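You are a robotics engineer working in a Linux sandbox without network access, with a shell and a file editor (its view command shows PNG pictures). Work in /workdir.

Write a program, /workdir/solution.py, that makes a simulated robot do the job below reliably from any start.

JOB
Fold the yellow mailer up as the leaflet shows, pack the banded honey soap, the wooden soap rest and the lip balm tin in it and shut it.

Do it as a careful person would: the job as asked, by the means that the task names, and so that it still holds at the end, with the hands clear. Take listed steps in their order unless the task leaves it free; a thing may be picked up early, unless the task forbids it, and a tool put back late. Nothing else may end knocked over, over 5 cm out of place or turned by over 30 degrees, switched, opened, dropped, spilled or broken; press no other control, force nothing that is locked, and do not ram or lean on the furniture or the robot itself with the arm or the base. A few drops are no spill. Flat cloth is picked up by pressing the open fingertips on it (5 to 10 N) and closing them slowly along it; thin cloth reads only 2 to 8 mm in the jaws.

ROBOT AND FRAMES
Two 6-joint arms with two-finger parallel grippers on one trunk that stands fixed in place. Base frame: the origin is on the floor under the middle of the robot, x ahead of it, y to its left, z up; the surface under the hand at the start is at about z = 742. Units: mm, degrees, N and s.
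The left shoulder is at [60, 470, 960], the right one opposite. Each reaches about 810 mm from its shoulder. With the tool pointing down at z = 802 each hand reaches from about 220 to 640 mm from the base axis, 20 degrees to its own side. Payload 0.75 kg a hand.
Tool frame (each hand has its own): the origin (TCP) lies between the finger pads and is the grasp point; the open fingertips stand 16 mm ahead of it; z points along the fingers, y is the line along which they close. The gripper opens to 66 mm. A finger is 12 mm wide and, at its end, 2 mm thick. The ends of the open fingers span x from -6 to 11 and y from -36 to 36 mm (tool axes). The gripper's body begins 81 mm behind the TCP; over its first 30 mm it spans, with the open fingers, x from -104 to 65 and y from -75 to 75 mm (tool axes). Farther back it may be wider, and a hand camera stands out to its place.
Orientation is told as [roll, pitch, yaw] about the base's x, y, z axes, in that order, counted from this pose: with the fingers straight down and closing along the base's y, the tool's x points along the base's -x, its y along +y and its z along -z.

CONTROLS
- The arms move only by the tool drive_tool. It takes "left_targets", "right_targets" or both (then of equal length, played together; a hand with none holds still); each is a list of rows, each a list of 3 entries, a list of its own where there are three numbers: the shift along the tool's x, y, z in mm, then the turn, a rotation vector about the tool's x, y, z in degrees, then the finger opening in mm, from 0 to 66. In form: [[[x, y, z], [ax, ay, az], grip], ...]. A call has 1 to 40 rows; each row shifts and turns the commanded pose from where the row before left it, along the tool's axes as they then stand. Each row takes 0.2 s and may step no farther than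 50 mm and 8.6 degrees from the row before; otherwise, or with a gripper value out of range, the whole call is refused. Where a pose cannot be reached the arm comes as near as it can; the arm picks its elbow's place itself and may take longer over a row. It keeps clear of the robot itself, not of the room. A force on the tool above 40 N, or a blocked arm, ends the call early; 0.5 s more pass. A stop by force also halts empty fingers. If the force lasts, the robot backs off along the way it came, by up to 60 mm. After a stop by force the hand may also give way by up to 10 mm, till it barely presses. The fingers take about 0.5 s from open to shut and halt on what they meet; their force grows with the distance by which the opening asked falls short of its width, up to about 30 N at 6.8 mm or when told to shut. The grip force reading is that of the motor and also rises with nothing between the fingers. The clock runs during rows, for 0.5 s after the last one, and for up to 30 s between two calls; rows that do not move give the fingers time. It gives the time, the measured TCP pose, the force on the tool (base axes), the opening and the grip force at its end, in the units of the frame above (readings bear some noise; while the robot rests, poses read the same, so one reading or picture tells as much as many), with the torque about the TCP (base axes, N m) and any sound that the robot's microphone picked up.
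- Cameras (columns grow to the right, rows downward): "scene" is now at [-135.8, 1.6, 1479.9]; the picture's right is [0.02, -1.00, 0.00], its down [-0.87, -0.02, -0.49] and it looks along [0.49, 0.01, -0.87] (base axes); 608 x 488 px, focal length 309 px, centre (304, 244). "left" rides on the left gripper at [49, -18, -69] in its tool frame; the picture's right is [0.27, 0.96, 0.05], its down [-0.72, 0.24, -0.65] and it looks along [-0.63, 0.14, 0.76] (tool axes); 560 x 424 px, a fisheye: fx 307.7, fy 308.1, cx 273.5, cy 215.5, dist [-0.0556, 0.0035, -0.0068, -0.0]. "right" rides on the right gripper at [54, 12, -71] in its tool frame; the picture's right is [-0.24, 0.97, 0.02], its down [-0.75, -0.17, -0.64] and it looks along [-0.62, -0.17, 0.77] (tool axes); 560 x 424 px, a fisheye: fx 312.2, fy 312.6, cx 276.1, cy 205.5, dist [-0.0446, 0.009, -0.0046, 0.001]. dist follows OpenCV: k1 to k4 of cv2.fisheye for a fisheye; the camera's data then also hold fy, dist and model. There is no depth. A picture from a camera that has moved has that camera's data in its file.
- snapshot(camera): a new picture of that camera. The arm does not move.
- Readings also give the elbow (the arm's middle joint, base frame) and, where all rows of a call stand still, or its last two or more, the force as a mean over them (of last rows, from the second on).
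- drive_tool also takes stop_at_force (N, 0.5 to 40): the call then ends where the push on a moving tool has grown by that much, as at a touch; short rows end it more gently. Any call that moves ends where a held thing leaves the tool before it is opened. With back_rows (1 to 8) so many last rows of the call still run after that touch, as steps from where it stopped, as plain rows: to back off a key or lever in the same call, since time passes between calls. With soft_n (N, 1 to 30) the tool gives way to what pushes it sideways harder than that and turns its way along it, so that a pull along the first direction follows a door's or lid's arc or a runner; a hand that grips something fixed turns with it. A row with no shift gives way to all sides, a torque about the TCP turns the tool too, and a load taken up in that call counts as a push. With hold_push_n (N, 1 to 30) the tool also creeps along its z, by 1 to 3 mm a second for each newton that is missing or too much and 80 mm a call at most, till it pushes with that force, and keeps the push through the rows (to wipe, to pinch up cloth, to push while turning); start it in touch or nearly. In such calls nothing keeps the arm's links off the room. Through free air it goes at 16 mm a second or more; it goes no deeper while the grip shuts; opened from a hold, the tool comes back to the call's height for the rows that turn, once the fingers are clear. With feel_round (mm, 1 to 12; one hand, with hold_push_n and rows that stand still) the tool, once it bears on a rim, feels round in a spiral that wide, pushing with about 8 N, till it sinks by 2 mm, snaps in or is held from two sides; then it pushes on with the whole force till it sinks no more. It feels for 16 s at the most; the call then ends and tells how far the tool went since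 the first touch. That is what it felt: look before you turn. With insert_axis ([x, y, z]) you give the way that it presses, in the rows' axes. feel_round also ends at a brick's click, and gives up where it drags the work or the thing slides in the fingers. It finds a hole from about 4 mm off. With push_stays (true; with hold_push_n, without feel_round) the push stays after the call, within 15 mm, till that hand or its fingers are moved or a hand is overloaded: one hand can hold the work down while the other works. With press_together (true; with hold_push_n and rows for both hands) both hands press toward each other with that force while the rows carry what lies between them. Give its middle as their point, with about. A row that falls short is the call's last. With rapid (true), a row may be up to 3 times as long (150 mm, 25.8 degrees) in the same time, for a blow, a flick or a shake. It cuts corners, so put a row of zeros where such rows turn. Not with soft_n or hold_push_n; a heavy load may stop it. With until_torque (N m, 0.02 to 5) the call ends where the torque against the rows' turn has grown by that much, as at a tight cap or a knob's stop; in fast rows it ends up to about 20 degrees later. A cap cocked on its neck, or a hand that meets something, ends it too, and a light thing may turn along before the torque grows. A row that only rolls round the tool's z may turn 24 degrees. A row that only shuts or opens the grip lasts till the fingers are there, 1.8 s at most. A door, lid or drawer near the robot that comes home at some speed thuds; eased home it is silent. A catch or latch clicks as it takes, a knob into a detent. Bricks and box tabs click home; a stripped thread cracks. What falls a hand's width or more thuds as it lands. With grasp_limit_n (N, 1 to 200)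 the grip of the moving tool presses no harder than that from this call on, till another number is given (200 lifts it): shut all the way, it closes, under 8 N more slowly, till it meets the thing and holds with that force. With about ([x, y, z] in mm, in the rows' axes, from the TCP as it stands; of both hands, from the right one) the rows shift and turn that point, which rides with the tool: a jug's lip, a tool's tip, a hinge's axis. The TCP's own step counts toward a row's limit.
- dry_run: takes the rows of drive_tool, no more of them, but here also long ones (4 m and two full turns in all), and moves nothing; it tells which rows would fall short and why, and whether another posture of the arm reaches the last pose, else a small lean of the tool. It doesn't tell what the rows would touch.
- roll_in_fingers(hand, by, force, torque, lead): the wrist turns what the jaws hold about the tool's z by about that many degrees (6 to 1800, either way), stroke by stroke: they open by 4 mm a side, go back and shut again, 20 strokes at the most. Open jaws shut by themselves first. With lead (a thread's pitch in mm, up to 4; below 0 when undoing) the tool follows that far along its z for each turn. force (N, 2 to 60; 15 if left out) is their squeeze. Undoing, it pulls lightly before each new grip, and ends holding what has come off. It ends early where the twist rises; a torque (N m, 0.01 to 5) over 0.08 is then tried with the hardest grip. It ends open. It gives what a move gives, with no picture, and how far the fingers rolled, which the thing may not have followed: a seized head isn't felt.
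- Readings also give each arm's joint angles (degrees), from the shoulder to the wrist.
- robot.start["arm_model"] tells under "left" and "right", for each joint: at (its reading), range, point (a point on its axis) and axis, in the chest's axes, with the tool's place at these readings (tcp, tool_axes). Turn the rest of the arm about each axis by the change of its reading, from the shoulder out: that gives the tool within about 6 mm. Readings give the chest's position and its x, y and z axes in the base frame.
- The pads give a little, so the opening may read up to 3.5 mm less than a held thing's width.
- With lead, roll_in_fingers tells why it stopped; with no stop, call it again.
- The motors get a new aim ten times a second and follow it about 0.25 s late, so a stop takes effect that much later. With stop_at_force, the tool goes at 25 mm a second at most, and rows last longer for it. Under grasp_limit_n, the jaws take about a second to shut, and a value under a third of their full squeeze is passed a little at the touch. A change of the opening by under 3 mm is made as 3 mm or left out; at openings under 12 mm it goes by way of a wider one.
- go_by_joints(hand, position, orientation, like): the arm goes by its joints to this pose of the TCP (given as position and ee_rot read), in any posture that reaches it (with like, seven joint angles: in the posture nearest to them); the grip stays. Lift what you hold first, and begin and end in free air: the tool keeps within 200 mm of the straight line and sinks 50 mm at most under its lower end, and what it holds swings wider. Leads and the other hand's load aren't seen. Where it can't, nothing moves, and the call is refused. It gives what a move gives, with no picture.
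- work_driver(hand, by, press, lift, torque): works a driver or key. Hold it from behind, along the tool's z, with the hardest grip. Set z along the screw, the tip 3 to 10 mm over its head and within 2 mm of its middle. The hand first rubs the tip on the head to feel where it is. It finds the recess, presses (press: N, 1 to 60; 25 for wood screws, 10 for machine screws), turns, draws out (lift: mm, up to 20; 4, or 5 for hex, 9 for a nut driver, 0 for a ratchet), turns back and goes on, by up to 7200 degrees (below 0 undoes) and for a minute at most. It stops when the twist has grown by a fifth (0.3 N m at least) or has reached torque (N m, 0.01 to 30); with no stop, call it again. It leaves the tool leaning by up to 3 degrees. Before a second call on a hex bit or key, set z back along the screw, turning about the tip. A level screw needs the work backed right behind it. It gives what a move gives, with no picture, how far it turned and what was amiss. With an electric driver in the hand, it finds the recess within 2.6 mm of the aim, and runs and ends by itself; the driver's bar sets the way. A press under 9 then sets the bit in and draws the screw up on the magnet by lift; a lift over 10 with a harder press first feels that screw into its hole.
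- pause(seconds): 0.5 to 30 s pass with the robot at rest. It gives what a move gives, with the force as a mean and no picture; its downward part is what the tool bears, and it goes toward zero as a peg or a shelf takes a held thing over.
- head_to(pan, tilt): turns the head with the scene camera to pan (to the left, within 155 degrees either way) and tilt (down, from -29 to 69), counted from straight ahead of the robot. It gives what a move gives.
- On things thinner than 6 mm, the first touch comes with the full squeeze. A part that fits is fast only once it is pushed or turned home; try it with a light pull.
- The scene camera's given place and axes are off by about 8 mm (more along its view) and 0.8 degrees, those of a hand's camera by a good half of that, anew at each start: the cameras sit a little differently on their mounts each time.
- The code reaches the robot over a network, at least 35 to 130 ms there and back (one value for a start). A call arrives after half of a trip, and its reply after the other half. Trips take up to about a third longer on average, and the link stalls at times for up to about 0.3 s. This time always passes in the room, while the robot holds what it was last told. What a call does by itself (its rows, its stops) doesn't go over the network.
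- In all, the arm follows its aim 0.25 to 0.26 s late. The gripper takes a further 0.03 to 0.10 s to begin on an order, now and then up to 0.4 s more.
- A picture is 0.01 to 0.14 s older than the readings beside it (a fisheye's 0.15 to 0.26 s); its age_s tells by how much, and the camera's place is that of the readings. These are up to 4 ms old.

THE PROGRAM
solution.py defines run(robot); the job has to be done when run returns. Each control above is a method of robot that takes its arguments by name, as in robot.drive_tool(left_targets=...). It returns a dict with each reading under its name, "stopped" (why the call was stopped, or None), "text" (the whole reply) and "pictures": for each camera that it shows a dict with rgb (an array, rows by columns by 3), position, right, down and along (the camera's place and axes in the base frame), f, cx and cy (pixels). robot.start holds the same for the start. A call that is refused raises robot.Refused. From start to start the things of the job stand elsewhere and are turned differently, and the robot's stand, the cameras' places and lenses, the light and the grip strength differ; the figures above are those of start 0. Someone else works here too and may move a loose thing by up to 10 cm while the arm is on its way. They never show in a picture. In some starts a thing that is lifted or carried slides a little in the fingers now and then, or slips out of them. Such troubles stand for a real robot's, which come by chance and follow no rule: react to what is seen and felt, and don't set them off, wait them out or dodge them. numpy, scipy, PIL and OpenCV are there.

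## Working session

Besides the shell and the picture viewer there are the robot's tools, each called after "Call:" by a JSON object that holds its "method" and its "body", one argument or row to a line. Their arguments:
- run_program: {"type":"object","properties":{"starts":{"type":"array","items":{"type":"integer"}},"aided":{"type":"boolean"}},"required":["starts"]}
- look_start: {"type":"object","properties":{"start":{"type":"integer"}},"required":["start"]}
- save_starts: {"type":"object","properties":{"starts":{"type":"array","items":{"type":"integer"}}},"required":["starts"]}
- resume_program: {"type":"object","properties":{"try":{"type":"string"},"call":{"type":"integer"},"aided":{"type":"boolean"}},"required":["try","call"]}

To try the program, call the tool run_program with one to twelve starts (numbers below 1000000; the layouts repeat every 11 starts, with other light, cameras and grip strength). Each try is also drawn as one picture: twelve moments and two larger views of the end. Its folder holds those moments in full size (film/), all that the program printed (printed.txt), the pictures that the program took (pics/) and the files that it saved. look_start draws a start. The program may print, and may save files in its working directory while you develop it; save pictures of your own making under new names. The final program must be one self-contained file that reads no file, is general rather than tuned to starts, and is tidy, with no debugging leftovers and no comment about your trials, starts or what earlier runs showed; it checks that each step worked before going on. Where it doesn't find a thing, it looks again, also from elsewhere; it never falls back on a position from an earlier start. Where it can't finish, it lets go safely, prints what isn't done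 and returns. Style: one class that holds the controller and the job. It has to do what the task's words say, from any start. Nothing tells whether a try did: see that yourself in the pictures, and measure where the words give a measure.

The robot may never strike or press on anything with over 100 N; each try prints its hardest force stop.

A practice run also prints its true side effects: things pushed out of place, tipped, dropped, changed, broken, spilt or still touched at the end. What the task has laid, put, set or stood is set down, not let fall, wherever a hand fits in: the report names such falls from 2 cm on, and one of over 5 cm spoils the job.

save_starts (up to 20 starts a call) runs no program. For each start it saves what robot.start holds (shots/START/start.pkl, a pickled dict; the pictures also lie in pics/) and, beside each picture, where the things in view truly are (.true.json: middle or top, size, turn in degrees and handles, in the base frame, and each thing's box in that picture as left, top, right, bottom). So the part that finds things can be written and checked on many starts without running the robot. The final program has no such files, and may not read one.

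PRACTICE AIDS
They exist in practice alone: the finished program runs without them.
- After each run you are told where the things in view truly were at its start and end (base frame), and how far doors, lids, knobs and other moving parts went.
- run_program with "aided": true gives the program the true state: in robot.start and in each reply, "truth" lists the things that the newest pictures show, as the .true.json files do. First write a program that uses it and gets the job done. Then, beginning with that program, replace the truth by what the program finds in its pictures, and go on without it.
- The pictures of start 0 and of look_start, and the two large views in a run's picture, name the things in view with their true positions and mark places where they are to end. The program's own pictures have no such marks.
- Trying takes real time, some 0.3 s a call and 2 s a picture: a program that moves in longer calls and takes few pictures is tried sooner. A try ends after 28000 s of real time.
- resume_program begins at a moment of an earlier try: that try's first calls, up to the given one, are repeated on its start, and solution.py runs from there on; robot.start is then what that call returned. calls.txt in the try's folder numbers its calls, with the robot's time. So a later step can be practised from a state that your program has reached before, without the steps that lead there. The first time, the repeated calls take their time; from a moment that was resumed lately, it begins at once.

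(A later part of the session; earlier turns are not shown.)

View /workdir/view/m.png

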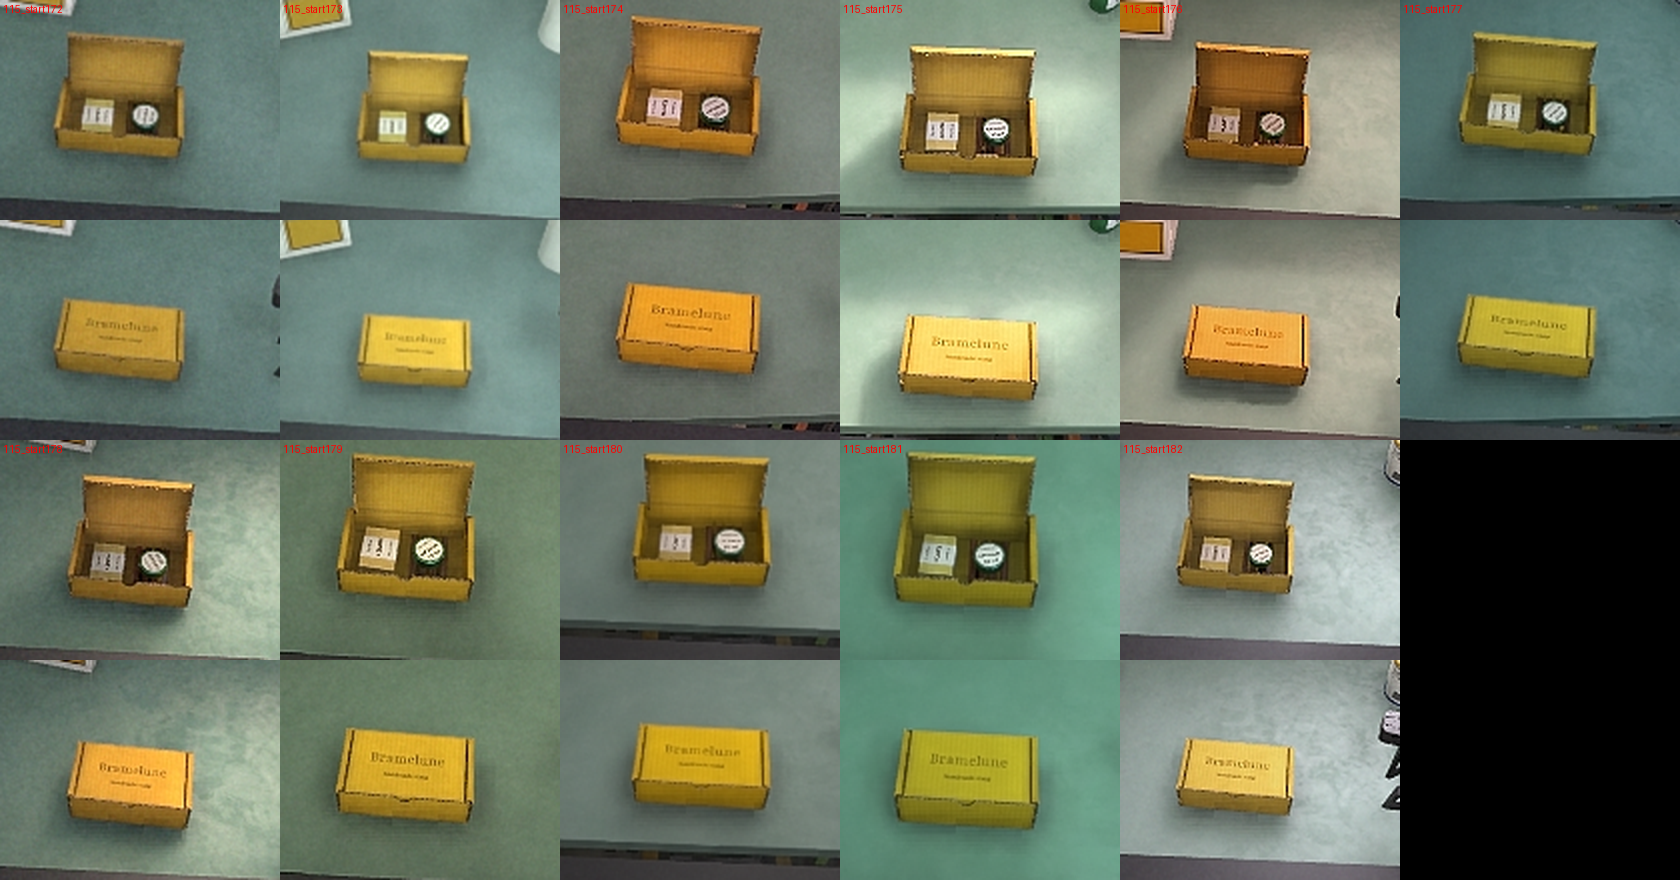

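```bash
cd /workdir && tail -45 runs/115_start176/calls.txt | tr '\n' ';' | cut -c1-1800; echo; cat src/j_lid.py | sed -n '/def tuck_in/,$p'; cmp solution.py final_v7.py && echo same; grep -n "#" solution.py | grep -v -- "-----" | cut -c1-170; grep -n "print(" solution.py
```

```text
512 1157.6 s drive_tool;513 1159.6 s drive_tool;514 1164.9 s drive_tool;515 1167.9 s go_by_joints;516 1170.3 s drive_tool;517 1173.8 s drive_tool;518 1176.7 s go_by_joints;519 1178.8 s drive_tool;520 1183.0 s drive_tool;521 1183.0 s snapshot;522 1183.1 s snapshot;523 1183.2 s snapshot;524 1185.6 s drive_tool;525 1185.7 s snapshot;526 1185.7 s snapshot;527 1185.8 s snapshot;528 1194.6 s drive_tool;529 1195.4 s drive_tool;530 1196.1 s drive_tool;531 1197.9 s drive_tool;532 1197.9 s snapshot;533 1198.0 s snapshot;534 1206.8 s drive_tool;535 1207.6 s drive_tool;536 1208.3 s drive_tool;537 1209.1 s drive_tool;538 1211.2 s drive_tool;539 1213.2 s drive_tool;540 1215.3 s drive_tool;541 1216.7 s drive_tool;542 1218.0 s drive_tool;543 1219.6 s drive_tool;544 1220.9 s drive_tool;545 1222.9 s drive_tool;546 1225.9 s drive_tool;547 1234.4 s pause;548 1236.5 s drive_tool;549 1244.7 s drive_tool;550 1248.9 s drive_tool;551 1249.0 s snapshot;552 1249.0 s snapshot;553 1249.1 s snapshot;554 1249.6 s snapshot;555 1249.7 s snapshot;556 1251.6 s drive_tool;

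    def tuck_in(self, hand):
        """Brings the lid down with its front edge in the open jaws, so that the tuck flap goes in behind the front wall."""
        c = self.cut(self.size)

        def near_finger(lid, tuck, force=0.0, off=1.5):
            way = lid + tuck
            ahead, grip, down = np.interp(lid, (30, 70), (0, 15)), np.interp(lid, (10, 45), (66, 40)), np.interp(lid, (25, 58), (0, 4))
            return self.at(hand, self.on_tuck(lid, tuck, c["tuck"] - 26, -20, off), (ahead, 16, 90), grip / 2, grip=grip,
                           push=(-force * cos(way), 0, -force * sin(way) - down))
        lid, tuck = self.folds["lid"], self.folds["tuck flap"]
        above = near_finger(lid, tuck, off=45)
        self.move(hand, dict(above, tip=above["tip"] + (-20, 220 * SIDE[hand], 15)), above,
                  dict(near_finger(lid, tuck, off=10), step=10), free=True)
        self.settle(hand)
        self.move(hand, *[near_finger(max(down, lid + 3), max(bent, tuck + 8), force)
                          for down, bent, force in ((0, 0, 1), (10, 78, 2.5), (25, 92, 3.5))], step=4)
        force = 3.5
        for down, bent in ((40, 104), (52, 112), (58, 112), (64, 112), (71, 112)):
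            self.move(hand, near_finger(max(down, lid + 3), bent, force), step=3)
            force = np.clip(force + (3 - self.miss(hand)[0]) / 4, 0.5, 5)
        self.move(hand, self.on_lid(hand, 72, 3, 5, 44), step=3)
        self.let_go(OTHER[hand], rise=30, out=50)

    def on_lid(self, hand, lid, force, ahead=-5, grip=66):
        """A station with the far fingertip on the lid when it stands at this angle."""
        c = self.cut(self.size)
        radius = c["lid"] - 38
        point = (c["a"] - radius * sin(lid), -20, c["h"] + CARD + radius * cos(lid))
        return self.at(hand, point, (ahead, 16, 90), -grip / 2, grip=grip, push=-force * UP)

    def press_lid(self, hand):
        self.move(hand, *[self.on_lid(hand, lid, force) for lid, force in ((76, 3), (90, 5), (90, 11))], step=3)
        self.dwell(8)
        self.let_go(hand, rise=50)

    def gapes(self, hand):
        """Whether a hand's camera sees card above the outline that the mailer has when it is shut."""
        view, lid = self.look(hand), np.arange(3 + len(CREASES)) == 3 + CREASES.index("lid")
        shut, ajar = (self.silhouette(view, self.outline(self.frames(np.where(lid, angle, self.state())))[0]) for angle in (90, 82))
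        wedge = ajar > cv2.dilate(shut, np.ones((5, 5)))
        return np.count_nonzero(wedge & view["card"]) > 0.25 * np.count_nonzero(wedge)
same
20:# The arm, in mm: shoulder, upper arm, forearm, wrist to TCP, and the fingertips in the tool frame.
29:TRUNK_CLEAR = 272.0  # the least x on the table at which a gripper that is turned sideways clears the trunk
30:JOINT_SLACK = np.array([0.08, 0.78, 0.42, 0.3, 0.3, 0.25])  # degrees that friction holds each joint back
31:JOINT_SPRING = np.array([1.1, 4.0, 3.7, 1.3, 1.8, 0.2])  # N m per degree
33:# The usual length, width and height of the things to pack, and the mat's colour.
38:TRIES = 6  # of each step
39:GAZES = ((3, 55), (25, 55), (-20, 55), (3, 40))  # the head's pan and tilt
1165:        # Held close under its top for a while, the wall creases flat there; otherwise it keeps its tabs up out of their slots.
1180:        # A wall that is not locked springs open, and would wedge itself in jaws that are only half open.
1503:            print(f"Not right yet after {what}.")
1516:        print(f"While {what}: {trouble}.")
1714:            print(f"Stopped: {trouble}. Not done: {', '.join(what for what, _ in stages)}.")
```

View /workdir/runs/115_start176/film.png

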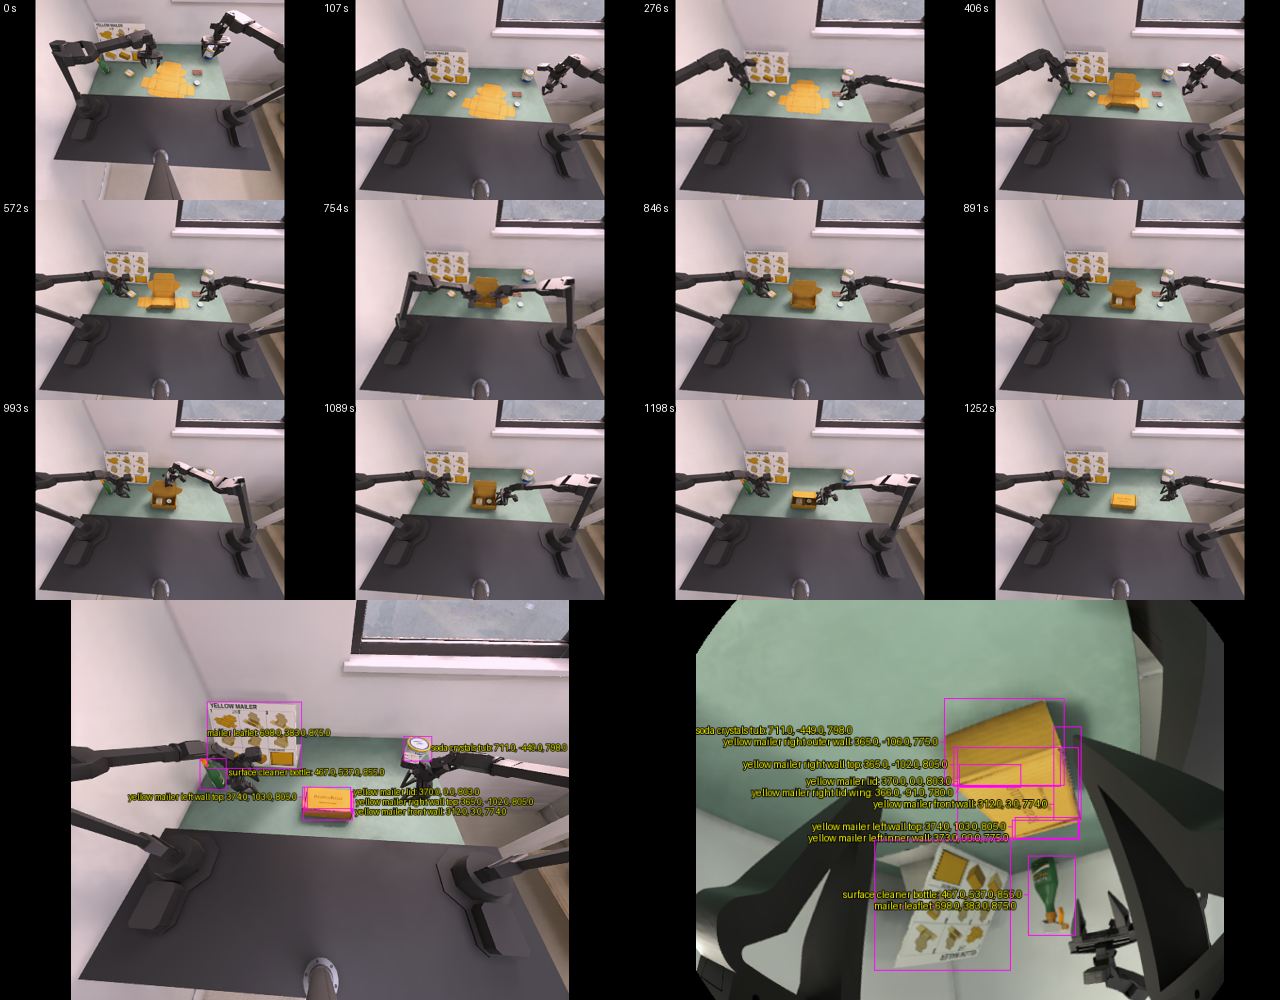

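```bash
cd /workdir && sed -n 494,514p runs/115_start176/calls.txt | tr '\n' ';'; echo; sed -n '/def hold_side/,/^$/p' src/j_lid.py; grep -n "def hold_side" -A14 solution.py | tail -15; ls runs/115_start176/pics/*.png | tail -22 | xargs -n1 basename | tr '\n' ' '
```

```text
494 1117.7 s snapshot;495 1126.4 s drive_tool;496 1127.2 s drive_tool;497 1128.9 s drive_tool;498 1128.9 s snapshot;499 1129.0 s snapshot;500 1137.8 s drive_tool;501 1138.6 s drive_tool;502 1139.3 s drive_tool;503 1140.1 s drive_tool;504 1145.3 s drive_tool;505 1148.0 s drive_tool;506 1150.2 s drive_tool;507 1152.1 s drive_tool;508 1153.4 s drive_tool;509 1154.6 s drive_tool;510 1155.7 s drive_tool;511 1156.8 s drive_tool;512 1157.6 s drive_tool;513 1159.6 s drive_tool;514 1164.9 s drive_tool;
    def hold_side(self, hand, force=13):
        """Presses the mailer on the table with both fingertips on the top of a side wall."""
        def top(above, out=0.0, **more):
            return self.at(hand, (32 - self.size[1] / 2, self.size[0] / 2 - 6 + out, self.size[2] + 5 + above), (0, 24, 90), **more)
        self.move(hand, top(60, 70, grip=46), top(12, step=12), top(10), free=True)
        self.settle(hand)
        self.move(hand, top(0, step=3), dict(push=-force * UP, wait=1))

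1421:    def hold_side(self, hand, force=13):
1422-        """Presses the mailer on the table with both fingertips on the top of a side wall."""
1423-        def top(above, out=0.0, **more):
1424-            return self.at(hand, (32 - self.size[1] / 2, self.size[0] / 2 - 6 + out, self.size[2] + 5 + above), (0, 24, 90), **more)
1425-        self.move(hand, top(60, 70, grip=46), top(12, step=12), top(10), free=True)
1426-        self.settle(hand)
1427-        self.move(hand, top(0, step=3), dict(push=-force * UP, wait=1))
1428-
1429-    def on_tuck(self, lid, tuck, radius, v, off=0.0):
1430-        """A point this far along the tuck flap and off its outer face, with the lid and the flap at these angles."""
1431-        c = self.cut(self.size)
1432-        return np.array([c["a"] - c["lid"] * sin(lid) - radius * sin(lid + tuck) + off * cos(lid + tuck), v,
1433-                         c["h"] + CARD / 2 + c["lid"] * cos(lid) + radius * cos(lid + tuck) + off * sin(lid + tuck)])
1434-
1435-    def bend_tuck(self, hand):
510_left.png 511_right.png 516_scene.png 517_left.png 525_scene.png 526_left.png 527_right.png 531_scene.png 532_left.png 554_scene.png 555_left.png 556_right.png 558_scene.png 559_left.png 560_right.png 565_scene.png 566_left.png 584_scene.png 585_left.png 586_right.png 587_left.png 588_right.png 
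```

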